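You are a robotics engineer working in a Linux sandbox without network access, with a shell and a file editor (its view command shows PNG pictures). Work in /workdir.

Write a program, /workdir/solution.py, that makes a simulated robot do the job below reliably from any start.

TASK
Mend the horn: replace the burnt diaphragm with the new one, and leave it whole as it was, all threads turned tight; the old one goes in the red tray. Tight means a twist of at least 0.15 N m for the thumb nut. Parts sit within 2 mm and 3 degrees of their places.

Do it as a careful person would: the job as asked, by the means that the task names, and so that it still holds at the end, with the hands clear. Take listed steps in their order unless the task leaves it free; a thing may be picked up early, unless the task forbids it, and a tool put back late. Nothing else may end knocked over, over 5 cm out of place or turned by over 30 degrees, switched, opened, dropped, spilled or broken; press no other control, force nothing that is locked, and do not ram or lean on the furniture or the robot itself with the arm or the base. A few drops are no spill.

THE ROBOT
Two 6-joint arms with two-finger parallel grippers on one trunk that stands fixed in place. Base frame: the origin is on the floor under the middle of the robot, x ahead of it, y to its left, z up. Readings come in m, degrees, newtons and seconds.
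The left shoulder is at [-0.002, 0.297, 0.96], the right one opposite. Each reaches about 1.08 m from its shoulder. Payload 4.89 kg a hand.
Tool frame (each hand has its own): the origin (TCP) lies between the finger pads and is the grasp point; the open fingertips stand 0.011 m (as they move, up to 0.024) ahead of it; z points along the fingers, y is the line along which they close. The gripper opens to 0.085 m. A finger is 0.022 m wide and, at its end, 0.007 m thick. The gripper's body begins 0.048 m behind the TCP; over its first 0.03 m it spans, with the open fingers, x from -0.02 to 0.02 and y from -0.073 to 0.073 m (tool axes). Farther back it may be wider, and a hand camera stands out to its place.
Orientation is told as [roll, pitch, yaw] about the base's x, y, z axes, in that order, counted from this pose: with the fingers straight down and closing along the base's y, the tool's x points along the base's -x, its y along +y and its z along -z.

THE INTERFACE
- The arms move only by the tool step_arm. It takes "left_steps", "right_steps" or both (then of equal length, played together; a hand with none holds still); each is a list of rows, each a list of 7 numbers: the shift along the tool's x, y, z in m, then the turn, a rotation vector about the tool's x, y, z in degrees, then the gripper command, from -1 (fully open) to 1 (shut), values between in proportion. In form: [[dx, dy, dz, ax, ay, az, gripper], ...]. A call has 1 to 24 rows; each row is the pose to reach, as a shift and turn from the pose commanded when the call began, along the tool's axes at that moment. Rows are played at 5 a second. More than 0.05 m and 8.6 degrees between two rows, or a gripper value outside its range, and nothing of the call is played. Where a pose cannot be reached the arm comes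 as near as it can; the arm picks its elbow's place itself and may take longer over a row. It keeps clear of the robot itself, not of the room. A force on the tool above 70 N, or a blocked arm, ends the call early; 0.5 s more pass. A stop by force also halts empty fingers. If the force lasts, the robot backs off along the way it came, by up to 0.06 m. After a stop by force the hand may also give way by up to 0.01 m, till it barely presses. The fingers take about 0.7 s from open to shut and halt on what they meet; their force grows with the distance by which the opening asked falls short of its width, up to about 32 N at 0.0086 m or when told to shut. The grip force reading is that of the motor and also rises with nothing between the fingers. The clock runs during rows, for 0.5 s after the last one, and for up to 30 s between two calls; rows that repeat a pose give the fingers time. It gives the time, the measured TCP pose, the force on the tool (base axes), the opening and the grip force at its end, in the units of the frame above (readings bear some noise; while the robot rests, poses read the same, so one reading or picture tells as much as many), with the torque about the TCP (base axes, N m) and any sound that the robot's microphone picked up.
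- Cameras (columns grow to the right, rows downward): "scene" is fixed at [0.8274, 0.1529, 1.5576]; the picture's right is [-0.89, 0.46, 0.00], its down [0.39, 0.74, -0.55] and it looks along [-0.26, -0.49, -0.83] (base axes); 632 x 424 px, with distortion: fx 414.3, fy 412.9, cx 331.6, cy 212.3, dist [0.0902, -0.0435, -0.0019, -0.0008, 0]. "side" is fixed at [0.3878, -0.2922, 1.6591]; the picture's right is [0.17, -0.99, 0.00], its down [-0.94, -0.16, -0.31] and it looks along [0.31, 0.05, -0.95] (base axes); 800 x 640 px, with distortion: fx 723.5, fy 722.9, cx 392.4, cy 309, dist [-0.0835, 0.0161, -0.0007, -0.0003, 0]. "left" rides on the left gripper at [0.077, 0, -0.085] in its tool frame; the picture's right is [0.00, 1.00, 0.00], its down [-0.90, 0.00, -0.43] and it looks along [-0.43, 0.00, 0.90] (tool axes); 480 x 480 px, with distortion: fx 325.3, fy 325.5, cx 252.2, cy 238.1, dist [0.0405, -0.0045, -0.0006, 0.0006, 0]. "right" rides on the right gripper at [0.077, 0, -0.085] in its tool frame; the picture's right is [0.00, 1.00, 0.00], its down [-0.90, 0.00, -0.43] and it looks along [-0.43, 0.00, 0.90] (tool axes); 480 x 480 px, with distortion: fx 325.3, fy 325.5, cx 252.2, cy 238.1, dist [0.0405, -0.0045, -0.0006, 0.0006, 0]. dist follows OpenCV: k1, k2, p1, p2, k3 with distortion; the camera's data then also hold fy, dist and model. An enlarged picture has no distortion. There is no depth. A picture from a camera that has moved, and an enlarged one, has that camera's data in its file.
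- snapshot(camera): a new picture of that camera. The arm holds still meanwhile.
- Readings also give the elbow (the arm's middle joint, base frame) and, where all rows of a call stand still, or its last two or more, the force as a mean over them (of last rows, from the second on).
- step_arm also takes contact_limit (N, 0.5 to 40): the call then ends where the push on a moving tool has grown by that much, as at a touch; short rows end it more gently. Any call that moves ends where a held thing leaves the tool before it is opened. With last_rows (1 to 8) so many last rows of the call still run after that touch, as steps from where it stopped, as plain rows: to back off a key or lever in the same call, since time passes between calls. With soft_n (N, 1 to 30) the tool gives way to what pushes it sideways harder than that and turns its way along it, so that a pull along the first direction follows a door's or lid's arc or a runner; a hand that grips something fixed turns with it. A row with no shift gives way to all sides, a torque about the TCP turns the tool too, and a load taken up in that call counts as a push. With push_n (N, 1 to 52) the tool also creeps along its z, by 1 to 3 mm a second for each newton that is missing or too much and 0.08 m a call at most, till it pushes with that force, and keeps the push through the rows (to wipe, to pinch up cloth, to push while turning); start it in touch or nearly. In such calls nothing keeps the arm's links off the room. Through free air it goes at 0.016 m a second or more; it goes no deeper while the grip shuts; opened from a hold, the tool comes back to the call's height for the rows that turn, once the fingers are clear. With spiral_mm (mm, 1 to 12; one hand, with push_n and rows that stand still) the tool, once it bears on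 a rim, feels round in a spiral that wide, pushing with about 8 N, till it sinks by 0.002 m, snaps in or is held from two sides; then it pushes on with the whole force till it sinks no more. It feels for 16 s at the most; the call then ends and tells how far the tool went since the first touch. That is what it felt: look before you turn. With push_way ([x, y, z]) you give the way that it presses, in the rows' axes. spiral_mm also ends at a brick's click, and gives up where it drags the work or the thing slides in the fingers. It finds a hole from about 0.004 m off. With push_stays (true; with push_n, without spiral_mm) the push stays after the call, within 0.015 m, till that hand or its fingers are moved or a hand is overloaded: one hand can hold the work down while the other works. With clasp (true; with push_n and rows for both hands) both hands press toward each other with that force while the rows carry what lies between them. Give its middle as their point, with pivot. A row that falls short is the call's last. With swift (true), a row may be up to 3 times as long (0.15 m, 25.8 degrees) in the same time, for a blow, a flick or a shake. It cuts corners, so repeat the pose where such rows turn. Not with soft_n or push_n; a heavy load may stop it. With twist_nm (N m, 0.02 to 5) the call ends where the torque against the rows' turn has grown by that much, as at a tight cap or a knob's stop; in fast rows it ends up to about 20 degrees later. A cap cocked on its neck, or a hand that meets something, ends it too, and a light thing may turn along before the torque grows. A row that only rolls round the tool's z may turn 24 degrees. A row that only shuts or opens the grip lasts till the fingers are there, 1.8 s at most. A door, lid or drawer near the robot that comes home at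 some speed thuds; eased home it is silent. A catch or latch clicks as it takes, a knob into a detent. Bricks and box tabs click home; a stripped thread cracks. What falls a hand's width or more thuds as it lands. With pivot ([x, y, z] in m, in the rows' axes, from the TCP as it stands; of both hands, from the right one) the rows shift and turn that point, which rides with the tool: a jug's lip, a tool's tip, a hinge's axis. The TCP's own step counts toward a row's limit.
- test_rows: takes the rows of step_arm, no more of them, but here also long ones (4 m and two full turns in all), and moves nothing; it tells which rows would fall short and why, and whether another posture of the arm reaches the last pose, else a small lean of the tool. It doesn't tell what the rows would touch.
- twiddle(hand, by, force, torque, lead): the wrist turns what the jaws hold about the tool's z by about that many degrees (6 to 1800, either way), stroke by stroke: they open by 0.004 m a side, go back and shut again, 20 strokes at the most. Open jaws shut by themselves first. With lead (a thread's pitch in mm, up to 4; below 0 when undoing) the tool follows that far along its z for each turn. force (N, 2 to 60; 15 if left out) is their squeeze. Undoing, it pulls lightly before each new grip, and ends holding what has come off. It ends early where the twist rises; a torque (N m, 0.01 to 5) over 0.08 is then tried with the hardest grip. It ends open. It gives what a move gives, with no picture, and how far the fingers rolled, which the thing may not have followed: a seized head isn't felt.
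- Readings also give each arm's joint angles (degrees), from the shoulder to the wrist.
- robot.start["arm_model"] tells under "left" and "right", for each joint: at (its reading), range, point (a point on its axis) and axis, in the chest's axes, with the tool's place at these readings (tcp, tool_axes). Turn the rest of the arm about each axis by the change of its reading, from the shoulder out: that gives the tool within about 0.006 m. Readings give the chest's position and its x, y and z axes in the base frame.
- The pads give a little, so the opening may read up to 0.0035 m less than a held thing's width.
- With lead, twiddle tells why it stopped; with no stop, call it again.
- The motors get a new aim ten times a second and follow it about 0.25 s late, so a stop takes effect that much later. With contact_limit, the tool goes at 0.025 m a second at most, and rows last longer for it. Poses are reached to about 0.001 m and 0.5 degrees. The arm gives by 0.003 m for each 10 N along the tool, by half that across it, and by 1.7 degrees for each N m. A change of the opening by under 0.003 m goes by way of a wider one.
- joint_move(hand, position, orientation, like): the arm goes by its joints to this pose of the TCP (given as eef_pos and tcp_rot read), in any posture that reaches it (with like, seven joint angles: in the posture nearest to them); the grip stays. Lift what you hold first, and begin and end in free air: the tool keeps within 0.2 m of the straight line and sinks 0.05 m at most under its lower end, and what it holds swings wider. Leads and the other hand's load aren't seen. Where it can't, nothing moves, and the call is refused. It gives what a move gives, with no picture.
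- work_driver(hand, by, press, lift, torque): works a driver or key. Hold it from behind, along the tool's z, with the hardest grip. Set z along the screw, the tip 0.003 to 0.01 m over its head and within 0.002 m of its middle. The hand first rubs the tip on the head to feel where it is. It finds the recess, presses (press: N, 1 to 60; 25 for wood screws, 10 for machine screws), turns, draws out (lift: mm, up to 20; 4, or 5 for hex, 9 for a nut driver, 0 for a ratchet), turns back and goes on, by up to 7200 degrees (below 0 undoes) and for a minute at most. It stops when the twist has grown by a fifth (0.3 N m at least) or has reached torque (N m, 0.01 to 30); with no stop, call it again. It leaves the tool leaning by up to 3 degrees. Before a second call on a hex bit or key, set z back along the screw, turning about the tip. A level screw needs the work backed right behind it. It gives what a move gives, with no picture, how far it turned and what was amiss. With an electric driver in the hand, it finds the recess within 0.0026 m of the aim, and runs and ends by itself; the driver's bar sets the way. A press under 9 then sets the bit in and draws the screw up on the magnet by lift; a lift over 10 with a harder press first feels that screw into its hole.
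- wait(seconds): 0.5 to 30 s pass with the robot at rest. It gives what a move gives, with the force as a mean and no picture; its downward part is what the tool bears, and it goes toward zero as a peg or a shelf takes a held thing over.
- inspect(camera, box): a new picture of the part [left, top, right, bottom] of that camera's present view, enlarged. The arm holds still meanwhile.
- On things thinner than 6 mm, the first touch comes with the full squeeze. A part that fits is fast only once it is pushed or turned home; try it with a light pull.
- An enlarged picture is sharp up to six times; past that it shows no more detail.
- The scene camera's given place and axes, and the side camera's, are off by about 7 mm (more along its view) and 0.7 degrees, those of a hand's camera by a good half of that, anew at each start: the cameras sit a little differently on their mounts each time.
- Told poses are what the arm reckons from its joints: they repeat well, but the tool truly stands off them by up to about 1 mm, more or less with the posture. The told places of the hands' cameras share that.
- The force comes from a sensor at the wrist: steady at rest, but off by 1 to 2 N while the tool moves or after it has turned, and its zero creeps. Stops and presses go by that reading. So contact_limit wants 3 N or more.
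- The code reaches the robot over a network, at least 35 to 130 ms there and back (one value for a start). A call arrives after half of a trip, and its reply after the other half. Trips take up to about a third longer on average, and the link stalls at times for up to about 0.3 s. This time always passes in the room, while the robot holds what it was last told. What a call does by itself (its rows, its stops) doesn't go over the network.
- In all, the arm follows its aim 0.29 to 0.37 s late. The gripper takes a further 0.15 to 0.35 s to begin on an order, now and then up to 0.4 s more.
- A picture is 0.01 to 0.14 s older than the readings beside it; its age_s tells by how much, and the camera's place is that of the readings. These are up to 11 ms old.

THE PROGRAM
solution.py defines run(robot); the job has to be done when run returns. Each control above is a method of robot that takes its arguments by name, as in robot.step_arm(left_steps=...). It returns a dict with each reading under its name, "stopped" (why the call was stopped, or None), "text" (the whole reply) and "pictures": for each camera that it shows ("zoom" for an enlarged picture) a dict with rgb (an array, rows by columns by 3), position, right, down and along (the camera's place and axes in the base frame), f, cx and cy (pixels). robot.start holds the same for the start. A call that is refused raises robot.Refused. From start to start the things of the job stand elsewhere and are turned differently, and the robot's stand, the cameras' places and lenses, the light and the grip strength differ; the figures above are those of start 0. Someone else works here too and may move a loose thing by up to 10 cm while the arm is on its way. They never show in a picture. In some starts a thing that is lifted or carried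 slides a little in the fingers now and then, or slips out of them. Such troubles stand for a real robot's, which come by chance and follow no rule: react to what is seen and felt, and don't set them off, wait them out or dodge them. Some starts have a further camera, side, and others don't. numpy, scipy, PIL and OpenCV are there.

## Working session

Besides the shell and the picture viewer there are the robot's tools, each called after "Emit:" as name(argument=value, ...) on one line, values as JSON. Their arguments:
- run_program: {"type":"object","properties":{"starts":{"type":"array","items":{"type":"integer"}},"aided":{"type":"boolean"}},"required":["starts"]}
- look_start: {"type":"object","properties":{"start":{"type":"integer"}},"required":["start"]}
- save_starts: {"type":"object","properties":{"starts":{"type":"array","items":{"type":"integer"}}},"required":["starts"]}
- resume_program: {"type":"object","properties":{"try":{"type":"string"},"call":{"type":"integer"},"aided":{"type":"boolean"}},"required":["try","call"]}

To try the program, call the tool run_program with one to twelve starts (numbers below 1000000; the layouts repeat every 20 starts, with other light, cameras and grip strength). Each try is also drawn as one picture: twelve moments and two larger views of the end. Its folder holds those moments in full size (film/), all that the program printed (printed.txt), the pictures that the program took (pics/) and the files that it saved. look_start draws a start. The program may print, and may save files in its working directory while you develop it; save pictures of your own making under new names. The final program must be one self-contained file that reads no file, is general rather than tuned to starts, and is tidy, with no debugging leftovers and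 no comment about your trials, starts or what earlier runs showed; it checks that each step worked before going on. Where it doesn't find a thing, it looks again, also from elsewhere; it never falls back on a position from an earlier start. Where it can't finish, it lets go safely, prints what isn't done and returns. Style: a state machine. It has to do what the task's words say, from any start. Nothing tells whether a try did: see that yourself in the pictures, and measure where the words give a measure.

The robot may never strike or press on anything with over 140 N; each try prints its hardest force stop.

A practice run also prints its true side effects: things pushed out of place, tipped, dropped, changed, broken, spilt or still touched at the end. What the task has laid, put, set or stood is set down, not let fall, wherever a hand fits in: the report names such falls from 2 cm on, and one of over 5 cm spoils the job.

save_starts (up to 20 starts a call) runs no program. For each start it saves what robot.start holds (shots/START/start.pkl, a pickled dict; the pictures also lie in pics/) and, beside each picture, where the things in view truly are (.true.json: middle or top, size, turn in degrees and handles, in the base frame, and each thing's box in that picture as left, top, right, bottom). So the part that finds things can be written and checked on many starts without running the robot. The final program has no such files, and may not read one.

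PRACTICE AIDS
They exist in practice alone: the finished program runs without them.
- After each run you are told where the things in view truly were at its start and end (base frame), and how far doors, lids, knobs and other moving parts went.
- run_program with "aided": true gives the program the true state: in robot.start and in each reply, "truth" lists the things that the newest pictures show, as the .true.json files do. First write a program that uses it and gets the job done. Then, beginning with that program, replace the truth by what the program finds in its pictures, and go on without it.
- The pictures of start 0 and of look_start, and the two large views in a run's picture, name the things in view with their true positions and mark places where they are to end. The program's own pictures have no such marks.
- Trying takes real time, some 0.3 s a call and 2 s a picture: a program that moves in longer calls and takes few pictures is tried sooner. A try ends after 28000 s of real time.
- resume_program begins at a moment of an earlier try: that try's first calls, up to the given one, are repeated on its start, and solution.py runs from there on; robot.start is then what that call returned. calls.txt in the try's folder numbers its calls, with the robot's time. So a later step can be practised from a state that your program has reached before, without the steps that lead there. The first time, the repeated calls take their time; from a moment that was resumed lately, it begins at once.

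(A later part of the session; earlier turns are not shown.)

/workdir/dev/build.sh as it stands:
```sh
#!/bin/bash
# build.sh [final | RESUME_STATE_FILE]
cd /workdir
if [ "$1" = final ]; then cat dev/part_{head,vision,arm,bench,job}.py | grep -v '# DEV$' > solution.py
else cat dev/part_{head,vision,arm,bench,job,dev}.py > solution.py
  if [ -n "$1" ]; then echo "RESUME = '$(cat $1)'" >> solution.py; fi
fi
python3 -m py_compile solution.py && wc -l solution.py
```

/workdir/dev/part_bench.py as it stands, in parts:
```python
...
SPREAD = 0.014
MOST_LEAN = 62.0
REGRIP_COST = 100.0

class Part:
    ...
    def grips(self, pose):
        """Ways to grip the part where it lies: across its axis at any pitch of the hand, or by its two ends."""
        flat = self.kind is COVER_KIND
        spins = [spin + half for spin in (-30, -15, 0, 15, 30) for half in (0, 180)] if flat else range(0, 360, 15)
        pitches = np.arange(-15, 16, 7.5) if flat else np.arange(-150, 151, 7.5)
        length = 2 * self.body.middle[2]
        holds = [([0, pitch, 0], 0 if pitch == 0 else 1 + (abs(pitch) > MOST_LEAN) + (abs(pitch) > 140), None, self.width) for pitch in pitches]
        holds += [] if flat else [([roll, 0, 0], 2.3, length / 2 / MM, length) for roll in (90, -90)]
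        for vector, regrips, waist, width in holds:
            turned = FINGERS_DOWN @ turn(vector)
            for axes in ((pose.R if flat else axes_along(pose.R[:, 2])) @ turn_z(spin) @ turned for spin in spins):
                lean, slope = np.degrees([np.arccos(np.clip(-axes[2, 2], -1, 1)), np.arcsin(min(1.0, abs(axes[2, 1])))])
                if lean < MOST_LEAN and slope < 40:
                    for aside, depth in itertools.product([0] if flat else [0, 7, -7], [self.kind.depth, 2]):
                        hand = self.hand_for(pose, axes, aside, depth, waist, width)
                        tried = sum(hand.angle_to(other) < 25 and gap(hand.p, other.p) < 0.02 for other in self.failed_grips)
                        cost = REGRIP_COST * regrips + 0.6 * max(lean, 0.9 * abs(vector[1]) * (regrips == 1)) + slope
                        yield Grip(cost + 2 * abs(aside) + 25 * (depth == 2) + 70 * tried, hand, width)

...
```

```bash
cd /workdir; python3 - <<'EOF'
import re
p='dev/part_bench.py'; s=open(p).read()
s=s.replace("""        holds = [([0, pitch, 0], 0 if pitch == 0 else 1 + (abs(pitch) > MOST_LEAN) + (abs(pitch) > 140), None, self.width) for pitch in pitches]
""","""        holds = [([0, pitch, 0], int(pitch != 0) + (not -MOST_LEAN_ON_CAMERA < pitch < MOST_LEAN) + (abs(pitch) > 140), None, self.width)
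                 for pitch in pitches]
""")
s=s.replace("MOST_LEAN = 62.0\n","MOST_LEAN, MOST_LEAN_ON_CAMERA = 62.0, 46.0\n")
open(p,'w').write(s)
EOF
python3 dev/t7.py | grep -v "s$" | sed -n 10,40p; dev/build.sh
```

```text
 [ 0.636 -0.018  0.72 ]]
stand
  grip cost 0 (550.0 -300.0 763.5|0.0 0.0 y0.0) lean 0 w 0.0234 straight True
lying
  grip cost 204 (569.9 -283.3 749.5|0.0 0.0 y40.0) lean 0 w 0.0234 straight False
  place cost 150 (577.4 -94.5 749.3|0.0 0.0 y20.2) lean 0 tilt 90 [ 0.553 -0.104  0.732]
  grip cost 141 (584.4 -92.0 749.1|-15.5 42.2 y20.2) lean 45 w 0.0234 straight False
  place cost 27 (551.7 -104.0 753.4|15.5 -42.2 y20.2) lean 45 tilt 0 [ 0.568 -0.098  0.72 ]
  grip cost 0 (568.0 -98.0 763.5|0.0 0.0 y18.9) lean 0 w 0.0234 straight True
lying far
  grip cost 250 (838.9 -114.3 746.6|-5.2 -29.5 y-10.0) lean 30 w 0.032 straight False
  place cost 152 (567.2 -98.3 748.7|1.1 -2.9 y20.2) lean 3 tilt 90 [ 0.562 -0.083  0.732]
  grip cost 190 (570.2 -119.2 751.6|46.7 4.6 y-63.6) lean 47 w 0.0234 straight False
  place cost 27 (548.7 -105.1 756.6|15.5 -42.2 y20.2) lean 45 tilt 0 [ 0.568 -0.098  0.72 ]
  grip cost 0 (568.0 -98.0 763.5|0.0 0.0 y20.7) lean 0 w 0.0234 straight True
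upside
  grip cost 266 (560.6 -300.0 746.5|0.0 45.0 y0.0) lean 45 w 0.0234 straight False
  place cost 177 (558.1 -101.6 746.6|15.5 -42.2 y20.2) lean 45 tilt 90 [ 0.553 -0.104  0.736]
  grip cost 127 (589.0 -90.3 748.3|-15.5 42.2 y20.2) lean 45 w 0.0234 straight False
  place cost 27 (556.4 -102.3 758.4|15.5 -42.2 y20.2) lean 45 tilt 0 [ 0.568 -0.098  0.72 ]
  grip cost 0 (568.0 -98.0 763.5|0.0 0.0 y24.7) lean 0 w 0.0234 straight True
lying at horn
  grip cost 174 (600.0 -181.4 752.5|-45.0 0.0 y90.0) lean 45 w 0.0234 straight False
  place cost 27 (548.7 -105.1 756.6|15.5 -42.2 y20.2) lean 45 tilt 0 [ 0.568 -0.098  0.72 ]
  grip cost 0 (568.0 -98.0 763.5|0.0 0.0 y17.9) lean 0 w 0.0234 straight True
dia upside
  grip cost 241 (558.1 -300.0 747.0|0.0 45.0 y0.0) lean 45 w 0.046 straight False
  place cost 180 (565.7 -331.9 751.1|-26.1 -36.7 y-35.4) lean 45 tilt 90 [ 0.572 -0.336  0.743]
  grip cost 130 (591.0 -349.9 756.0|26.1 36.7 y-35.4) lean 45 w 0.046 straight False
  place cost 30 (569.4 -334.4 744.9|-26.1 -36.7 y-35.4) lean 45 tilt 0 [ 0.58  -0.342  0.722]
  grip cost 0 (580.0 -342.0 750.3|0.0 0.0 y-7.4) lean 0 w 0.046 straight True
1838 solution.py
```

Emit:
run_program(starts=[10,13,2,11])

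```text
start 10: the program ran to its end; ended at 638 s after 329 calls; force stops 0; side effects: none; picture: runs/017_start10/film.png
truly, at the start (base frame, m): horn driver middle [0.593, -0.287, 0.76], turned -95.0 degrees; new diaphragm middle [0.735, -0.361, 0.729], turned 54.0 degrees; back cover middle [0.593, -0.287, 0.794], turned -95.0 degrees; thumb nut middle [0.597, -0.246, 0.803], turned -95.0 degrees; thumb nut middle [0.59, -0.329, 0.803], turned -95.0 degrees; tray top [0.702, -0.49, 0.724], turned -62.0 degrees; electric cross screwdriver middle [0.667, 0.214, 0.879], turned 0.0 degrees; way bar (green end pushed in: it drives in; red: o middle [0.667, 0.209, 0.828], slid to 0.005 (shut -0.005, open 0.005); red tray middle [0.702, -0.49, 0.732], turned -62.0 degrees; cross screwdriver middle [0.751, 0.215, 0.821], turned 0.0 degrees; electric cross screwdriver shaft middle [0.667, 0.214, 0.775], turned to 0.0 degrees (shut 0.0, open 360.0); tool block middle [0.71, 0.215, 0.755], turned 0.0 degrees
truly, at the end (base frame, m): horn driver middle [0.593, -0.288, 0.76], turned -95.0 degrees; new diaphragm middle [0.593, -0.288, 0.787], turned 140.0 degrees; back cover middle [0.593, -0.288, 0.794], turned -95.0 degrees; thumb nut middle [0.597, -0.246, 0.803], turned -114.0 degrees; thumb nut middle [0.589, -0.33, 0.803], turned -121.0 degrees; burnt diaphragm middle [0.702, -0.49, 0.733], turned 162.0 degrees; tray top [0.702, -0.49, 0.724], turned -62.0 degrees; red tray middle [0.702, -0.49, 0.732], turned -62.0 degrees; bass port middle [0.53, 0.482, 0.746], turned -90.0 degrees; leaflet middle [0.952, -0.331, 0.853], turned -92.0 degrees; electric cross screwdriver middle [0.667, 0.214, 0.879], turned 0.0 degrees; bass port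 middle [0.53, 0.55, 0.746], turned -90.0 degrees; screw block middle [0.525, 0.36, 0.73], turned -90.0 degrees
truly, parts that move: way bar (green end pushed in: it drives in; red: o slides from -5 (shut) to 5 (open) mm: 5 at the start, 5 to 5 on the way, 5 at the end; electric cross screwdriver shaft turns from 0 (shut) to 360 (open) degrees: 0 at the start, 0 to 0 on the way, 0 at the end
The horn is mended.

start 13: the program ran to its end; ended at 607 s after 315 calls; force stops 0; side effects: none; picture: runs/017_start13/film.png
truly, at the start (base frame, m): horn driver middle [0.773, -0.308, 0.76], turned -78.0 degrees; new diaphragm middle [0.83, -0.157, 0.729], turned -154.0 degrees; back cover middle [0.773, -0.308, 0.794], turned -78.0 degrees; thumb nut middle [0.764, -0.267, 0.803], turned -78.0 degrees; thumb nut middle [0.781, -0.35, 0.803], turned -78.0 degrees; tray top [0.861, -0.498, 0.724], turned -80.0 degrees; electric cross screwdriver middle [0.767, 0.164, 0.879], turned 0.0 degrees; way bar (green end pushed in: it drives in; red: o middle [0.767, 0.159, 0.828], slid to 0.005 (shut -0.005, open 0.005); electric cross screwdriver shaft middle [0.767, 0.164, 0.775], turned to 0.0 degrees (shut 0.0, open 360.0); cross screwdriver middle [0.851, 0.165, 0.821], turned 0.0 degrees; woofer screw middle [0.625, 0.259, 0.742], turned -90.0 degrees; woofer screw middle [0.625, 0.293, 0.742], turned -90.0 degrees; tool block middle [0.81, 0.165, 0.755], turned 0.0 degrees; dome tweeter middle [0.708, 0.262, 0.734], turned -90.0 degrees; woofer screw middle [0.625, 0.327, 0.742], turned -90.0 degrees; screw block middle [0.625, 0.31, 0.73], turned -90.0 degrees
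truly, at the end (base frame, m): horn driver middle [0.772, -0.308, 0.76], turned -78.0 degrees; new diaphragm middle [0.772, -0.308, 0.787], turned 125.0 degrees; back cover middle [0.773, -0.308, 0.794], turned -78.0 degrees; thumb nut middle [0.764, -0.267, 0.803], turned -65.0 degrees; thumb nut middle [0.781, -0.349, 0.803], turned -108.0 degrees; burnt diaphragm middle [0.862, -0.498, 0.733], turned -15.0 degrees; tray top [0.862, -0.498, 0.724], turned -80.0 degrees; red tray middle [0.862, -0.498, 0.732], turned -80.0 degrees; leaflet middle [1.092, -0.319, 0.853], turned -84.0 degrees
truly, parts that move: way bar (green end pushed in: it drives in; red: o slides from -5 (shut) to 5 (open) mm: 5 at the start, 5 to 5 on the way, 5 at the end; electric cross screwdriver shaft turns from 0 (shut) to 360 (open) degrees: 0 at the start, 0 to 0 on the way, 0 at the end
The horn is mended.

start 2: the program ran to its end; ended at 648 s after 336 calls; force stops 0; side effects: none; picture: runs/017_start2/film.png
truly, at the start (base frame, m): horn driver middle [0.626, 0.324, 0.76], turned -93.0 degrees; new diaphragm middle [0.884, 0.356, 0.729], turned -54.0 degrees; back cover middle [0.626, 0.324, 0.794], turned -93.0 degrees; thumb nut middle [0.628, 0.366, 0.803], turned -93.0 degrees; thumb nut middle [0.624, 0.282, 0.803], turned -93.0 degrees; tray top [0.832, 0.22, 0.724], turned -28.0 degrees; electric cross screwdriver middle [0.391, 0.694, 0.879], turned 45.0 degrees; way bar (green end pushed in: it drives in; red: o middle [0.394, 0.69, 0.828], slid to 0.005 (shut -0.005, open 0.005); cross screwdriver middle [0.45, 0.754, 0.821], turned 45.0 degrees; electric cross screwdriver shaft middle [0.391, 0.694, 0.775], turned to 0.0 degrees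 (shut 0.0, open 360.0); tool block middle [0.421, 0.725, 0.755], turned 45.0 degrees; dome tweeter middle [0.28, 0.721, 0.734], turned -45.0 degrees; woofer screw middle [0.223, 0.66, 0.742], turned -45.0 degrees
truly, at the end (base frame, m): horn driver middle [0.626, 0.324, 0.76], turned -93.0 degrees; new diaphragm middle [0.625, 0.324, 0.787], turned 31.0 degrees; back cover middle [0.625, 0.324, 0.794], turned -93.0 degrees; thumb nut middle [0.628, 0.366, 0.803], turned -120.0 degrees; thumb nut middle [0.624, 0.282, 0.803], turned -124.0 degrees; burnt diaphragm middle [0.832, 0.22, 0.733], turned 175.0 degrees; tray top [0.832, 0.22, 0.724], turned -28.0 degrees; sanding disc middle [0.605, -0.662, 0.94], turned to 0.0 degrees (shut 0.0, open 360.0); red tray middle [0.832, 0.22, 0.732], turned -28.0 degrees; leaflet middle [0.952, 0.507, 0.853], turned -45.0 degrees; sander switch middle [0.548, -0.657, 0.815], turned to -12.0 degrees (shut -12.0, open 12.0)
truly, parts that move: way bar (green end pushed in: it drives in; red: o slides from -5 (shut) to 5 (open) mm: 5 at the start, 5 to 5 on the way, 5 at the end; electric cross screwdriver shaft turns from 0 (shut) to 360 (open) degrees: 0 at the start, 0 to 0 on the way, 0 at the end; sanding disc turns from 0 (shut) to 360 (open) degrees: 0 at the start, 0 to 0 on the way, 0 at the end; sander switch turns from -12 (shut) to 12 (open) degrees: -12 at the start, -12 to -12 on the way, -12 at the end
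The horn is mended.

start 11: the program ran to its end; ended at 621 s after 309 calls; force stops 0; side effects: none; picture: runs/017_start11/film.png
truly, at the start (base frame, m): horn driver middle [0.774, -0.223, 0.76], turned -32.0 degrees; new diaphragm middle [0.729, -0.025, 0.729], turned 110.0 degrees; back cover middle [0.774, -0.223, 0.794], turned -32.0 degrees; thumb nut middle [0.738, -0.201, 0.803], turned -32.0 degrees; thumb nut middle [0.809, -0.245, 0.803], turned -32.0 degrees; tray top [0.692, -0.422, 0.724], turned -71.0 degrees; electric cross screwdriver middle [0.767, 0.164, 0.879], turned 0.0 degrees; red tray middle [0.692, -0.422, 0.732], turned -71.0 degrees; way bar (green end pushed in: it drives in; red: o middle [0.767, 0.159, 0.828], slid to 0.005 (shut -0.005, open 0.005); electric cross screwdriver shaft middle [0.767, 0.165, 0.775], turned to 0.0 degrees (shut 0.0, open 360.0); cross screwdriver middle [0.851, 0.165, 0.821], turned 0.0 degrees; woofer screw middle [0.625, 0.259, 0.742], turned -90.0 degrees; woofer screw middle [0.625, 0.293, 0.742], turned -90.0 degrees; tool block middle [0.81, 0.165, 0.755], turned 0.0 degrees; dome tweeter middle [0.708, 0.262, 0.734], turned -90.0 degrees; screw block middle [0.625, 0.31, 0.73], turned -90.0 degrees
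truly, at the end (base frame, m): horn driver middle [0.774, -0.223, 0.76], turned -32.0 degrees; new diaphragm middle [0.774, -0.223, 0.787], turned 49.0 degrees; back cover middle [0.775, -0.223, 0.794], turned -32.0 degrees; thumb nut middle [0.738, -0.201, 0.803], turned -5.0 degrees; thumb nut middle [0.81, -0.245, 0.803], turned -59.0 degrees; burnt diaphragm middle [0.691, -0.423, 0.733], turned -12.0 degrees; tray top [0.692, -0.422, 0.724], turned -71.0 degrees; leaflet middle [1.054, -0.28, 0.853], turned -80.0 degrees; red tray middle [0.692, -0.422, 0.732], turned -71.0 degrees; electric cross screwdriver middle [0.767, 0.164, 0.879], turned 0.0 degrees; way bar (green end pushed in: it drives in; red: o middle [0.767, 0.159, 0.828], slid to 0.005 (shut -0.005, open 0.005); cross screwdriver middle [0.851, 0.165, 0.821], turned 0.0 degrees
truly, parts that move: way bar (green end pushed in: it drives in; red: o slides from -5 (shut) to 5 (open) mm: 5 at the start, 5 to 5 on the way, 5 at the end; electric cross screwdriver shaft turns from 0 (shut) to 360 (open) degrees: 0 at the start, 0 to 0 on the way, 0 at the end
The horn is mended.
```

```bash
cd /workdir; cat runs/017_start2/log.txt | cut -c1-210; grep -c "" runs/017_start*/log.txt; grep -n "LOCATE\|LOST\|While\|SLID\|LEVEL\|SOUND" runs/017_start*/log.txt | cut -c1-200
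```

```text
== 0 find the horn t=0 calls=0
== 1 calibrate the hand camera t=10.7 calls=5
   mount [-3.78  2.52 -3.33  0.32 -0.25 -0.21] (626.1 324.4 719.5|0.0 -0.0 y-92.7) 0.91 #1
== 2 survey the bench t=24.8 calls=15
   survey (882.9 356.2 719.5|0.0 0.0 y0.0) (824.7 222.4 719.5|0.0 0.0 y-28.4) [0.9, 0.54] 
== 3 undo the first nut t=33.8 calls=21
   nut on stud (624.3 282.3 786.7|0.0 -0.0 y-92.7) 0.98 off seat [ 0.25 -0.15  0.17] #2
== 4 set the first nut aside t=116.3 calls=43
   hold thumb nut 1 expected (0.0 -0.0 43.5|0.0 0.0 y-66.4) tight (0.2 0.2 43.6|-0.0 0.0 y-66.4) 1.00 free (0.0 0.3 43.9|-0.1 0.2 y-66.4) 1.00 #3
   lay thumb nut 1 cost 0.00 (482.3 392.3 763.1|0.0 -0.0 y13.7) -> (482.1 392.4 719.5|0.0 0.0 y80.1) 
   touch 0.40 xy off [-0.3 -0.1] [0.6, 0.1, 0.3] 
   measure thumb nut 1 (481.7 392.8 719.5|0.0 0.0 y79.8) 1.00 #4
== 5 undo the second nut t=135.4 calls=56
   nut on stud (628.2 366.2 786.5|0.0 -0.0 y-92.7) 1.00 off seat [ 0.08 -0.16 -0.  ] #5
== 6 set the second nut aside t=216.2 calls=79
   hold thumb nut 2 expected (0.0 0.0 43.5|-0.0 0.0 y-57.8) tight (0.4 0.4 43.5|-0.0 0.0 y-57.8) 0.98 free (0.6 0.4 43.2|-0.0 0.1 y-57.8) 1.00 #6
   lay thumb nut 2 cost 0.00 (686.4 176.0 763.0|-0.0 -0.0 y-10.4) -> (686.1 176.4 719.5|0.0 0.0 y47.5) 
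   touch 0.00 xy off [0.5 0.1] [0.2, -0.4, 0.6] 
   measure thumb nut 2 (686.8 176.9 719.5|0.0 0.0 y47.3) 1.00 #7
== 7 lift the cover t=235.8 calls=92
   horn (626.0 324.3 719.8|0.0 -0.0 y-92.7) 0.95 0.89 #8
== 8 set the cover aside t=250.6 calls=100
   hold back cover expected (-0.0 -0.0 26.8|0.0 -0.0 y-180.0) tight (0.3 -0.0 26.9|0.0 -0.0 y180.0) 0.98 free (0.3 -0.0 27.0|0.2 -0.1 y179.9) 0.98 #9
   lay back cover cost 0.13 (590.4 508.6 746.4|-0.0 0.0 y23.1) -> (590.1 508.4 719.5|-0.0 -0.0 y-156.8) 
   touch 0.50 xy off [-0.4  0.1] [0.2, -0.1, -0.8] 
   measure back cover (589.6 508.9 719.7|0.0 -0.0 y-157.3) 1.00 #10
== 9 lift the burnt diaphragm t=267.7 calls=113
   horn (626.0 324.5 719.7|0.0 -0.0 y-92.6) 0.98 0.92 #11
== 10 put the burnt diaphragm in the tray t=281.7 calls=121
   tray (832.3 220.3 719.5|0.0 0.0 y-28.4) 
   hold burnt diaphragm expected (-0.0 -0.0 28.4|0.0 -0.0 y180.0) tight (0.5 0.1 28.6|0.0 -0.0 y-180.0) 0.92 free (0.2 0.1 28.8|0.1 -0.2 y-180.0) 0.88 #12
   lay burnt diaphragm cost 0.00 (832.8 220.2 752.1|0.0 0.0 y-5.3) -> (832.3 220.3 723.5|-0.0 0.0 y174.7) 
   touch -0.40 xy off [0. 0.] [0.3, -0.2, 0.5] 
   measure burnt diaphragm (832.3 220.7 723.3|0.0 0.0 y174.6) 0.99 #13
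   tray (832.0 220.1 719.5|0.0 0.0 y-28.4) 
   measure burnt diaphragm (832.4 220.8 723.2|0.0 0.0 y174.6) 1.00 #14
== 11 seat the new diaphragm t=302.4 calls=138
   grip new diaphragm (882.9 356.2 719.5|0.0 0.0 y0.0) cost 109.44 (878.1 356.2 747.3|0.0 -15.0 y0.0) in hand (2.6 0.0 28.1|0.0 15.0 y0.0) 46.00 
   measure new diaphragm (884.0 357.1 719.6|0.0 0.0 y-0.0) 0.99 #15
   grip new diaphragm (884.0 357.1 719.6|0.0 0.0 y-0.0) cost 109.48 (879.2 357.1 747.5|-0.1 -15.0 y-0.3) in hand (2.6 0.0 28.1|-0.0 15.0 y-0.3) 46.00 
   lay new diaphragm cost 9.00 (769.3 364.0 747.3|1.5 -14.9 y5.8) -> (774.1 364.4 719.5|0.0 0.0 y6.0) 
   touch 0.10 xy off [0.2 0.5] [-0.6, -0.5, -0.3] 
   measure new diaphragm (773.8 365.0 719.5|0.0 0.0 y5.9) 0.99 #16
   grip new diaphragm (773.8 365.0 719.5|0.0 0.0 y5.9) cost 0.66 (773.8 365.0 748.0|0.0 0.0 y12.4) in hand (-0.0 0.0 28.4|0.0 0.0 y6.4) 46.00 
   measure new diaphragm (773.6 365.3 719.6|0.0 0.0 y5.9) 1.00 #17
   grip new diaphragm (773.6 365.3 719.6|0.0 0.0 y5.9) cost 0.26 (773.6 365.3 748.1|0.0 0.0 y8.4) in hand (-0.0 0.0 28.4|0.0 0.0 y2.5) 46.00 
   horn (626.1 324.4 719.5|0.0 -0.0 y-92.8) 0.99 0.90 #18
   hold new diaphragm expected (-0.0 0.0 28.4|0.0 0.0 y2.5) tight (-0.7 0.2 28.4|0.0 0.0 y2.5) 0.92 free (-0.7 0.3 28.3|-0.1 0.0 y2.5) 0.91 #19
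   touch 4.10 xy off [ 0.1 -0.1] [-0.6, 0.6, -0.6] 
   touch 4.00 xy off [-0.6 -0.1] [0.5, -0.3, 1.0] 
   touch 0.20 xy off [-0.3  0.6] [0.3, 0.4, 0.6] 
   measure new diaphragm (625.5 324.4 777.5|0.0 -0.0 y-92.8) 1.00 #20
== 12 seat the cover t=370.1 calls=185
   grip back cover (589.6 508.9 719.7|0.0 -0.0 y-157.3) cost 2.59 (589.6 508.9 746.5|0.0 -0.0 y22.7) in hand (0.0 -0.0 26.8|0.0 0.0 y180.0) 56.00 
   measure back cover (589.6 508.6 719.8|0.0 -0.0 y-157.2) 0.98 #21
   grip back cover (589.6 508.6 719.8|0.0 -0.0 y-157.2) cost 1.71 (589.6 508.6 746.6|0.0 -0.0 y22.8) in hand (0.0 0.0 26.8|0.0 0.0 y180.0) 56.00 
   horn (625.8 324.3 719.4|0.0 -0.0 y-92.6) 1.00 0.93 #22
   hold back cover expected (0.0 0.0 26.8|0.0 0.0 y180.0) tight (-0.3 -0.0 26.5|0.0 -0.0 y179.9) 0.87 free (-0.3 -0.0 26.5|0.1 -0.1 y180.0) 0.88 #23
   touch 0.40 xy off [-0.1  0.1] [-0.1, -0.4, 0.2] 
   horn (625.9 324.6 719.6|0.0 -0.0 y-92.6) 0.96 0.87 #24
== 13 start the first nut t=400.0 calls=204
   grip thumb nut 1 (481.7 392.8 719.5|0.0 0.0 y79.8) cost 0.06 (481.7 392.8 763.0|0.0 0.0 y13.1) in hand (-0.0 0.0 43.5|0.0 0.0 y-66.6) 23.40 
   measure thumb nut 1 (482.1 392.7 719.5|0.0 0.0 y79.8) 1.00 #25
   grip thumb nut 1 (482.1 392.7 719.5|0.0 0.0 y79.8) cost 0.41 (482.1 392.7 763.0|0.0 0.0 y17.9) in hand (-0.0 0.0 43.5|0.0 0.0 y-61.9) 23.40 
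   horn (625.9 324.6 719.6|0.0 -0.0 y-92.8) 0.87 0.82 #26
   stud [ 0.35 -0.25 -0.  ] 0.79 
   hold thumb nut 1 expected (-0.0 0.0 43.5|0.0 0.0 y-61.9) tight (0.2 -0.2 43.4|0.0 0.0 y-61.9) 1.00 free (0.5 -0.2 43.0|-0.1 -0.1 y-61.9) 1.00 #27
   touch -0.70 xy off [-0.1 -0.3] [-0.4, -0.3, -0.3] 
== 14 tighten the first nut t=432.1 calls=222
   nut on stud (624.5 282.2 792.1|0.0 -0.0 y-92.8) 1.00 off seat [ 0.6  -0.41  5.64] #28
   twists [-0.   -0.01 -0.    0.01  0.01  0.   -0.01] roll -140.00 [0.   0.01 0.01 0.01 0.01 0.02 0.02 0.02 0.03 0.03 0.03 0.06 0.17 0.19
 0.3  0.36] 
   nut on stud (624.5 282.4 786.7|0.0 -0.0 y-92.8) 1.00 off seat [ 0.61 -0.19  0.23] #29
== 15 start the second nut t=517.1 calls=266
   grip thumb nut 2 (686.8 176.9 719.5|0.0 0.0 y47.3) cost 0.69 (686.8 176.9 763.0|0.0 0.0 y-3.4) in hand (-0.0 -0.0 43.5|0.0 0.0 y-50.8) 23.40 
   measure thumb nut 2 (686.7 176.9 719.5|0.0 0.0 y47.3) 1.00 #30
   grip thumb nut 2 (686.7 176.9 719.5|0.0 0.0 y47.3) cost 0.29 (686.7 176.9 763.0|0.0 0.0 y-7.4) in hand (-0.0 0.0 43.5|0.0 0.0 y-54.7) 23.40 
   horn (626.1 324.3 719.5|0.0 -0.0 y-92.4) 0.85 0.82 #31
   stud [ 0.24 -0.   -0.  ] 0.67 
   hold thumb nut 2 expected (-0.0 0.0 43.5|0.0 0.0 y-54.7) tight (-0.4 -0.1 43.4|0.0 0.0 y-54.7) 1.00 free (-0.1 -0.2 43.1|-0.0 0.1 y-54.7) 1.00 #32
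   touch -0.70 xy off [-0.4  0.1] [0.1, -0.2, 0.5] 
== 16 tighten the second nut t=551.8 calls=284
   nut on stud (628.0 366.2 791.6|0.0 -0.0 y-92.4) 1.00 off seat [ 0.13 -0.08  5.1 ] #33
   twists [-0.02 -0.01 -0.02 -0.03 -0.03 -0.01 -0.01] roll -144.00 [0.   0.01 0.01 0.01 0.02 0.03 0.03 0.04 0.04 0.04 0.04 0.04 0.18 0.21
 0.22 0.24 0.32] 
   nut on stud (628.0 366.6 786.5|0.0 -0.0 y-92.4) 0.96 off seat [ 0.13  0.36 -0.02] #34
== 17 check the tray t=638.0 calls=329
   tray (832.4 220.3 719.5|0.0 0.0 y-28.3) 
   measure burnt diaphragm (832.6 221.0 723.2|0.0 0.0 y174.6) 1.00 #35
== 18 look the horn over t=643.6 calls=333
   horn (625.6 324.9 719.5|0.0 -0.0 y-92.7) 0.79 0.93 #36
The horn is mended.
runs/017_start10/log.txt:87
runs/017_start11/log.txt:83
runs/017_start13/log.txt:88
runs/017_start2/log.txt:92
runs/017_start13/log.txt:10:   SLID (0.2 -0.2 45.1|-0.1 -0.2 y-84.0) 0.98 #4
runs/017_start13/log.txt:63:   SLID (0.7 -0.5 46.3|-0.1 0.0 y-88.7) 0.98 #27
```

View /workdir/runs/017_start2/film.png

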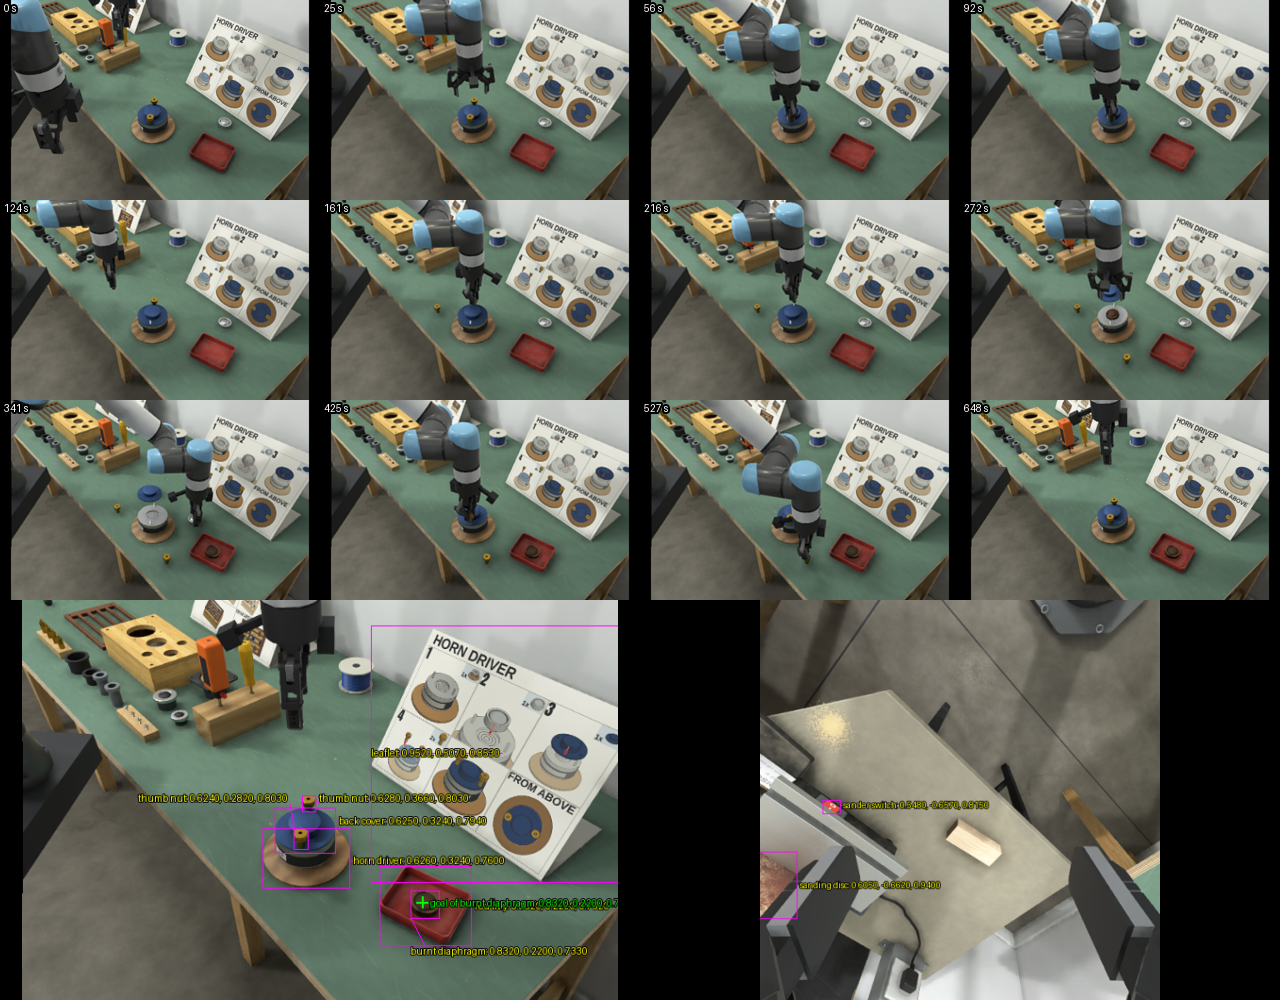

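Emit:
run_program(starts=[1,4,6,8,12,17,18,19])

```text
start 1: the program ran to its end; ended at 673 s after 346 calls; force stops 0; side effects: none; picture: runs/018_start1/film.png
truly, at the start (base frame, m): horn driver middle [0.82, -0.279, 0.76], turned -109.0 degrees; new diaphragm middle [0.685, -0.032, 0.729], turned -143.0 degrees; back cover middle [0.82, -0.279, 0.794], turned -109.0 degrees; thumb nut middle [0.833, -0.239, 0.803], turned -109.0 degrees; thumb nut middle [0.806, -0.319, 0.803], turned -109.0 degrees; tray top [0.855, -0.476, 0.724], turned -77.0 degrees; electric cross screwdriver middle [0.767, 0.214, 0.879], turned 0.0 degrees; way bar (green end pushed in: it drives in; red: o middle [0.767, 0.209, 0.828], slid to 0.005 (shut -0.005, open 0.005); electric cross screwdriver shaft middle [0.767, 0.215, 0.775], turned to 0.0 degrees (shut 0.0, open 360.0); cross screwdriver middle [0.851, 0.215, 0.821], turned 0.0 degrees; woofer screw middle [0.625, 0.309, 0.742], turned -90.0 degrees; tool block middle [0.81, 0.215, 0.755], turned 0.0 degrees; dome tweeter middle [0.708, 0.312, 0.734], turned -90.0 degrees
truly, at the end (base frame, m): horn driver middle [0.82, -0.279, 0.76], turned -110.0 degrees; new diaphragm middle [0.821, -0.279, 0.787], turned -96.0 degrees; back cover middle [0.821, -0.279, 0.794], turned -110.0 degrees; thumb nut middle [0.834, -0.24, 0.803], turned -145.0 degrees; thumb nut middle [0.806, -0.319, 0.803], turned -123.0 degrees; burnt diaphragm middle [0.855, -0.477, 0.733], turned 167.0 degrees; tray top [0.855, -0.476, 0.724], turned -77.0 degrees; leaflet middle [1.057, -0.258, 0.853], turned -88.0 degrees; red tray middle [0.855, -0.476, 0.732], turned -77.0 degrees
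truly, parts that move: way bar (green end pushed in: it drives in; red: o slides from -5 (shut) to 5 (open) mm: 5 at the start, 5 to 5 on the way, 5 at the end; electric cross screwdriver shaft turns from 0 (shut) to 360 (open) degrees: 0 at the start, 0 to 0 on the way, 0 at the end
The horn is mended.

start 4: the program ran to its end; ended at 674 s after 334 calls; force stops 0; side effects: none; picture: runs/018_start4/film.png
truly, at the start (base frame, m): horn driver middle [0.518, 0.393, 0.76], turned -8.0 degrees; new diaphragm middle [0.571, 0.633, 0.729], turned 100.0 degrees; back cover middle [0.518, 0.393, 0.794], turned -8.0 degrees; thumb nut middle [0.477, 0.399, 0.803], turned -8.0 degrees; thumb nut middle [0.56, 0.387, 0.803], turned -8.0 degrees; tray top [0.694, 0.205, 0.724], turned -55.0 degrees; electric cross screwdriver middle [0.25, 0.694, 0.879], turned 45.0 degrees; way bar (green end pushed in: it drives in; red: o middle [0.253, 0.69, 0.828], slid to 0.005 (shut -0.005, open 0.005); cross screwdriver middle [0.308, 0.754, 0.821], turned 45.0 degrees; electric cross screwdriver shaft middle [0.249, 0.694, 0.775], turned to 0.0 degrees (shut 0.0, open 360.0); tool block middle [0.279, 0.725, 0.755], turned 45.0 degrees; red tray middle [0.694, 0.205, 0.732], turned -55.0 degrees
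truly, at the end (base frame, m): horn driver middle [0.518, 0.393, 0.76], turned -8.0 degrees; new diaphragm middle [0.518, 0.394, 0.787], turned 54.0 degrees; back cover middle [0.518, 0.393, 0.794], turned -9.0 degrees; thumb nut middle [0.477, 0.399, 0.803], turned -29.0 degrees; thumb nut middle [0.56, 0.387, 0.803], turned 132.0 degrees; burnt diaphragm middle [0.694, 0.205, 0.733], turned -16.0 degrees; tray top [0.695, 0.205, 0.724], turned -55.0 degrees; sanding disc middle [0.464, -0.662, 0.94], turned to 0.0 degrees (shut 0.0, open 360.0); rough maple brace middle [0.509, -0.41, 0.765], turned -127.0 degrees; red tray middle [0.695, 0.205, 0.732], turned -55.0 degrees; electric cross screwdriver middle [0.25, 0.694, 0.879], turned 45.0 degrees; disc sander middle [0.421, -0.742, 0.885], turned -135.0 degrees
truly, parts that move: way bar (green end pushed in: it drives in; red: o slides from -5 (shut) to 5 (open) mm: 5 at the start, 5 to 5 on the way, 5 at the end; electric cross screwdriver shaft turns from 0 (shut) to 360 (open) degrees: 0 at the start, 0 to 0 on the way, 0 at the end; sanding disc turns from 0 (shut) to 360 (open) degrees: 0 at the start, 0 to 0 on the way, 0 at the end
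While trying to start the first nut: stopped in row 23 (left hand): the held thing left the tool; the commande
The horn is mended.

start 6: the program ran to its end; ended at 765 s after 394 calls; force stops 0; side effects: none; picture: runs/018_start6/film.png
truly, at the start (base frame, m): horn driver middle [0.664, -0.297, 0.76], turned -92.0 degrees; new diaphragm middle [0.686, -0.07, 0.729], turned 82.0 degrees; back cover middle [0.664, -0.297, 0.794], turned -92.0 degrees; thumb nut middle [0.666, -0.255, 0.803], turned -92.0 degrees; thumb nut middle [0.662, -0.339, 0.803], turned -92.0 degrees; tray top [0.753, -0.47, 0.724], turned -69.0 degrees; electric cross screwdriver middle [0.667, 0.214, 0.879], turned 0.0 degrees; way bar (green end pushed in: it drives in; red: o middle [0.667, 0.209, 0.828], slid to 0.005 (shut -0.005, open 0.005); cross screwdriver middle [0.751, 0.215, 0.821], turned 0.0 degrees; electric cross screwdriver shaft middle [0.667, 0.215, 0.775], turned to 0.0 degrees (shut 0.0, open 360.0); tool block middle [0.71, 0.215, 0.755], turned 0.0 degrees; dome tweeter middle [0.608, 0.312, 0.734], turned -90.0 degrees; woofer screw middle [0.525, 0.309, 0.742], turned -90.0 degrees; red tray middle [0.753, -0.47, 0.732], turned -69.0 degrees; woofer screw middle [0.525, 0.343, 0.742], turned -90.0 degrees; square woofer middle [0.74, 0.372, 0.753], turned -85.0 degrees
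truly, at the end (base frame, m): horn driver middle [0.663, -0.296, 0.76], turned -93.0 degrees; new diaphragm middle [0.664, -0.296, 0.787], turned 151.0 degrees; back cover middle [0.664, -0.296, 0.794], turned -93.0 degrees; thumb nut middle [0.666, -0.254, 0.803], turned -125.0 degrees; thumb nut middle [0.661, -0.338, 0.803], turned -104.0 degrees; burnt diaphragm middle [0.753, -0.471, 0.733], turned 166.0 degrees; tray top [0.753, -0.47, 0.724], turned -69.0 degrees; red tray middle [0.753, -0.47, 0.732], turned -69.0 degrees; leaflet middle [0.984, -0.337, 0.853], turned -85.0 degrees; bass port middle [0.53, 0.482, 0.746], turned -90.0 degrees; woofer screw middle [0.525, 0.411, 0.742], turned -90.0 degrees; woofer screw middle [0.525, 0.377, 0.742], turned -90.0 degrees; electric cross screwdriver middle [0.667, 0.214, 0.879], turned 0.0 degrees; woofer screw middle [0.525, 0.343, 0.742], turned -90.0 degrees; woofer screw middle [0.525, 0.309, 0.742], turned -90.0 degrees; bass port middle [0.53, 0.55, 0.746], turned -90.0 degrees
truly, parts that move: way bar (green end pushed in: it drives in; red: o slides from -5 (shut) to 5 (open) mm: 5 at the start, 5 to 5 on the way, 5 at the end; electric cross screwdriver shaft turns from 0 (shut) to 360 (open) degrees: 0 at the start, 0 to 0 on the way, 0 at the end
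While trying to seat the cover: the back cover does not go into its seat
The horn is mended.

start 8: the program ran to its end; ended at 648 s after 332 calls; force stops 0; side effects: none; picture: runs/018_start8/film.png
truly, at the start (base frame, m): horn driver middle [0.681, -0.314, 0.76], turned -76.0 degrees; new diaphragm middle [0.785, -0.149, 0.729], turned 6.0 degrees; back cover middle [0.681, -0.314, 0.794], turned -76.0 degrees; thumb nut middle [0.671, -0.273, 0.803], turned -76.0 degrees; thumb nut middle [0.691, -0.355, 0.803], turned -76.0 degrees; tray top [0.703, -0.538, 0.724], turned -76.0 degrees; electric cross screwdriver middle [0.717, 0.164, 0.879], turned 0.0 degrees; red tray middle [0.703, -0.538, 0.732], turned -76.0 degrees; way bar (green end pushed in: it drives in; red: o middle [0.717, 0.159, 0.828], slid to 0.005 (shut -0.005, open 0.005); cross screwdriver middle [0.801, 0.165, 0.821], turned 0.0 degrees; electric cross screwdriver shaft middle [0.717, 0.165, 0.775], turned to 0.0 degrees (shut 0.0, open 360.0); tool block middle [0.76, 0.165, 0.755], turned 0.0 degrees
truly, at the end (base frame, m): horn driver middle [0.68, -0.314, 0.76], turned -76.0 degrees; new diaphragm middle [0.68, -0.313, 0.787], turned -138.0 degrees; back cover middle [0.68, -0.313, 0.794], turned -76.0 degrees; thumb nut middle [0.67, -0.273, 0.803], turned -96.0 degrees; thumb nut middle [0.69, -0.354, 0.803], turned -44.0 degrees; burnt diaphragm middle [0.703, -0.538, 0.733], turned -22.0 degrees; tray top [0.703, -0.538, 0.724], turned -76.0 degrees; red tray middle [0.703, -0.538, 0.732], turned -76.0 degrees; leaflet middle [1.014, -0.28, 0.853], turned -91.0 degrees; bass port middle [0.58, 0.432, 0.746], turned -90.0 degrees; bass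 port middle [0.58, 0.5, 0.746], turned -90.0 degrees
truly, parts that move: way bar (green end pushed in: it drives in; red: o slides from -5 (shut) to 5 (open) mm: 5 at the start, 5 to 5 on the way, 5 at the end; electric cross screwdriver shaft turns from 0 (shut) to 360 (open) degrees: 0 at the start, 0 to 0 on the way, 0 at the end
While trying to seat the new diaphragm: stopped in row 8 (right hand): the held thing left the tool; the comma
The horn is mended.

start 12: the program ran to its end; ended at 600 s after 312 calls; force stops 0; side effects: none; picture: runs/018_start12/film.png
truly, at the start (base frame, m): horn driver middle [0.772, -0.271, 0.76], turned -71.0 degrees; new diaphragm middle [0.815, 0.066, 0.729], turned 111.0 degrees; back cover middle [0.772, -0.271, 0.794], turned -71.0 degrees; thumb nut middle [0.759, -0.231, 0.803], turned -71.0 degrees; thumb nut middle [0.785, -0.311, 0.803], turned -71.0 degrees; tray top [0.71, -0.504, 0.724], turned -72.0 degrees; electric cross screwdriver middle [0.717, 0.214, 0.879], turned 0.0 degrees; way bar (green end pushed in: it drives in; red: o middle [0.717, 0.209, 0.828], slid to 0.005 (shut -0.005, open 0.005); cross screwdriver middle [0.801, 0.215, 0.821], turned 0.0 degrees; electric cross screwdriver shaft middle [0.717, 0.214, 0.775], turned to 0.0 degrees (shut 0.0, open 360.0); red tray middle [0.71, -0.504, 0.732], turned -72.0 degrees; tool block middle [0.76, 0.215, 0.755], turned 0.0 degrees; woofer screw middle [0.575, 0.309, 0.742], turned -90.0 degrees; dome tweeter middle [0.658, 0.312, 0.734], turned -90.0 degrees; woofer screw middle [0.575, 0.343, 0.742], turned -90.0 degrees; screw block middle [0.575, 0.36, 0.73], turned -90.0 degrees
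truly, at the end (base frame, m): horn driver middle [0.772, -0.271, 0.76], turned -71.0 degrees; new diaphragm middle [0.772, -0.271, 0.787], turned 10.0 degrees; back cover middle [0.773, -0.271, 0.794], turned -71.0 degrees; thumb nut middle [0.759, -0.231, 0.803], turned -48.0 degrees; thumb nut middle [0.785, -0.311, 0.803], turned -98.0 degrees; burnt diaphragm middle [0.71, -0.505, 0.733], turned -18.0 degrees; tray top [0.71, -0.504, 0.724], turned -72.0 degrees; leaflet middle [1.007, -0.299, 0.853], turned -93.0 degrees; red tray middle [0.71, -0.504, 0.732], turned -72.0 degrees; bass port middle [0.58, 0.482, 0.746], turned -90.0 degrees; woofer screw middle [0.575, 0.411, 0.742], turned -90.0 degrees; woofer screw middle [0.575, 0.377, 0.742], turned -90.0 degrees; woofer screw middle [0.575, 0.343, 0.742], turned -90.0 degrees
truly, parts that move: way bar (green end pushed in: it drives in; red: o slides from -5 (shut) to 5 (open) mm: 5 at the start, 5 to 5 on the way, 5 at the end; electric cross screwdriver shaft turns from 0 (shut) to 360 (open) degrees: 0 at the start, 0 to 0 on the way, 0 at the end
The horn is mended.

start 17: the program ran to its end; ended at 598 s after 311 calls; force stops 0; side effects: none; picture: runs/018_start17/film.png
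truly, at the start (base frame, m): horn driver middle [0.796, -0.232, 0.76], turned -62.0 degrees; new diaphragm middle [0.822, -0.039, 0.729], turned -82.0 degrees; back cover middle [0.796, -0.232, 0.794], turned -62.0 degrees; thumb nut middle [0.777, -0.195, 0.803], turned -62.0 degrees; thumb nut middle [0.816, -0.269, 0.803], turned -62.0 degrees; tray top [0.85, -0.502, 0.724], turned -76.0 degrees; electric cross screwdriver middle [0.767, 0.214, 0.879], turned 0.0 degrees; way bar (green end pushed in: it drives in; red: o middle [0.767, 0.209, 0.828], slid to 0.005 (shut -0.005, open 0.005); electric cross screwdriver shaft middle [0.767, 0.215, 0.775], turned to 0.0 degrees (shut 0.0, open 360.0); woofer screw middle [0.625, 0.309, 0.742], turned -90.0 degrees; cross screwdriver middle [0.851, 0.215, 0.821], turned 0.0 degrees; woofer screw middle [0.625, 0.343, 0.742], turned -90.0 degrees; dome tweeter middle [0.708, 0.312, 0.734], turned -90.0 degrees; tool block middle [0.81, 0.215, 0.755], turned 0.0 degrees; screw block middle [0.625, 0.36, 0.73], turned -90.0 degrees; woofer screw middle [0.625, 0.377, 0.742], turned -90.0 degrees
truly, at the end (base frame, m): horn driver middle [0.796, -0.232, 0.76], turned -62.0 degrees; new diaphragm middle [0.796, -0.231, 0.787], turned -155.0 degrees; back cover middle [0.796, -0.232, 0.794], turned -62.0 degrees; thumb nut middle [0.776, -0.195, 0.803], turned -41.0 degrees; thumb nut middle [0.816, -0.269, 0.803], turned -90.0 degrees; burnt diaphragm middle [0.85, -0.503, 0.733], turned -15.0 degrees; tray top [0.85, -0.502, 0.724], turned -76.0 degrees; leaflet middle [1.085, -0.356, 0.853], turned -95.0 degrees; red tray middle [0.85, -0.502, 0.732], turned -76.0 degrees
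truly, parts that move: way bar (green end pushed in: it drives in; red: o slides from -5 (shut) to 5 (open) mm: 5 at the start, 5 to 5 on the way, 5 at the end; electric cross screwdriver shaft turns from 0 (shut) to 360 (open) degrees: 0 at the start, 0 to 0 on the way, 0 at the end
The horn is mended.

start 18: the program ran to its end; ended at 627 s after 325 calls; force stops 0; side effects: none; picture: runs/018_start18/film.png
truly, at the start (base frame, m): horn driver middle [0.782, -0.201, 0.76], turned -101.0 degrees; new diaphragm middle [0.69, -0.007, 0.729], turned -71.0 degrees; back cover middle [0.782, -0.201, 0.794], turned -101.0 degrees; thumb nut middle [0.79, -0.159, 0.803], turned -101.0 degrees; thumb nut middle [0.774, -0.242, 0.803], turned -101.0 degrees; tray top [0.929, -0.422, 0.724], turned -80.0 degrees; electric cross screwdriver middle [0.817, 0.264, 0.879], turned 0.0 degrees; way bar (green end pushed in: it drives in; red: o middle [0.817, 0.259, 0.828], slid to 0.005 (shut -0.005, open 0.005); electric cross screwdriver shaft middle [0.817, 0.265, 0.775], turned to 0.0 degrees (shut 0.0, open 360.0); cross screwdriver middle [0.901, 0.265, 0.821], turned 0.0 degrees; woofer screw middle [0.675, 0.359, 0.742], turned -90.0 degrees; woofer screw middle [0.675, 0.393, 0.742], turned -90.0 degrees
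truly, at the end (base frame, m): horn driver middle [0.783, -0.201, 0.76], turned -101.0 degrees; new diaphragm middle [0.783, -0.201, 0.787], turned -9.0 degrees; back cover middle [0.783, -0.202, 0.794], turned -101.0 degrees; thumb nut middle [0.791, -0.16, 0.803], turned -128.0 degrees; thumb nut middle [0.774, -0.242, 0.803], turned -100.0 degrees; burnt diaphragm middle [0.928, -0.423, 0.733], turned 171.0 degrees; tray top [0.929, -0.422, 0.724], turned -80.0 degrees; red tray middle [0.929, -0.422, 0.732], turned -80.0 degrees; leaflet middle [1.13, -0.303, 0.853], turned -82.0 degrees
truly, parts that move: way bar (green end pushed in: it drives in; red: o slides from -5 (shut) to 5 (open) mm: 5 at the start, 5 to 5 on the way, 5 at the end; electric cross screwdriver shaft turns from 0 (shut) to 360 (open) degrees: 0 at the start, 0 to 0 on the way, 0 at the end
The horn is mended.

start 19: the program ran to its end; ended at 619 s after 311 calls; force stops 0; side effects: none; picture: runs/018_start19/film.png
truly, at the start (base frame, m): horn driver middle [0.766, -0.248, 0.76], turned -116.0 degrees; new diaphragm middle [0.654, -0.084, 0.729], turned -135.0 degrees; back cover middle [0.766, -0.248, 0.794], turned -116.0 degrees; thumb nut middle [0.784, -0.21, 0.803], turned -116.0 degrees; thumb nut middle [0.748, -0.286, 0.803], turned -116.0 degrees; tray top [0.633, -0.483, 0.724], turned -73.0 degrees; electric cross screwdriver middle [0.717, 0.214, 0.879], turned 0.0 degrees; way bar (green end pushed in: it drives in; red: o middle [0.717, 0.209, 0.828], slid to 0.005 (shut -0.005, open 0.005); red tray middle [0.633, -0.483, 0.732], turned -73.0 degrees; cross screwdriver middle [0.801, 0.215, 0.821], turned 0.0 degrees; electric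 cross screwdriver shaft middle [0.717, 0.215, 0.775], turned to 0.0 degrees (shut 0.0, open 360.0); tool block middle [0.76, 0.215, 0.755], turned 0.0 degrees; woofer screw middle [0.575, 0.309, 0.742], turned -90.0 degrees; woofer screw middle [0.575, 0.343, 0.742], turned -90.0 degrees; dome tweeter middle [0.658, 0.312, 0.734], turned -90.0 degrees
truly, at the end (base frame, m): horn driver middle [0.766, -0.247, 0.76], turned -116.0 degrees; new diaphragm middle [0.766, -0.247, 0.787], turned -87.0 degrees; back cover middle [0.766, -0.247, 0.794], turned -116.0 degrees; thumb nut middle [0.785, -0.21, 0.803], turned -133.0 degrees; thumb nut middle [0.748, -0.285, 0.803], turned -134.0 degrees; burnt diaphragm middle [0.633, -0.483, 0.733], turned 161.0 degrees; tray top [0.633, -0.483, 0.724], turned -73.0 degrees; leaflet middle [1.004, -0.256, 0.853], turned -84.0 degrees; red tray middle [0.633, -0.483, 0.732], turned -73.0 degrees; woofer screw middle [0.575, 0.377, 0.742], turned -90.0 degrees; woofer screw middle [0.575, 0.343, 0.742], turned -90.0 degrees
truly, parts that move: way bar (green end pushed in: it drives in; red: o slides from -5 (shut) to 5 (open) mm: 5 at the start, 5 to 5 on the way, 5 at the end; electric cross screwdriver shaft turns from 0 (shut) to 360 (open) degrees: 0 at the start, 0 to 0 on the way, 0 at the end
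The horn is mended.
```

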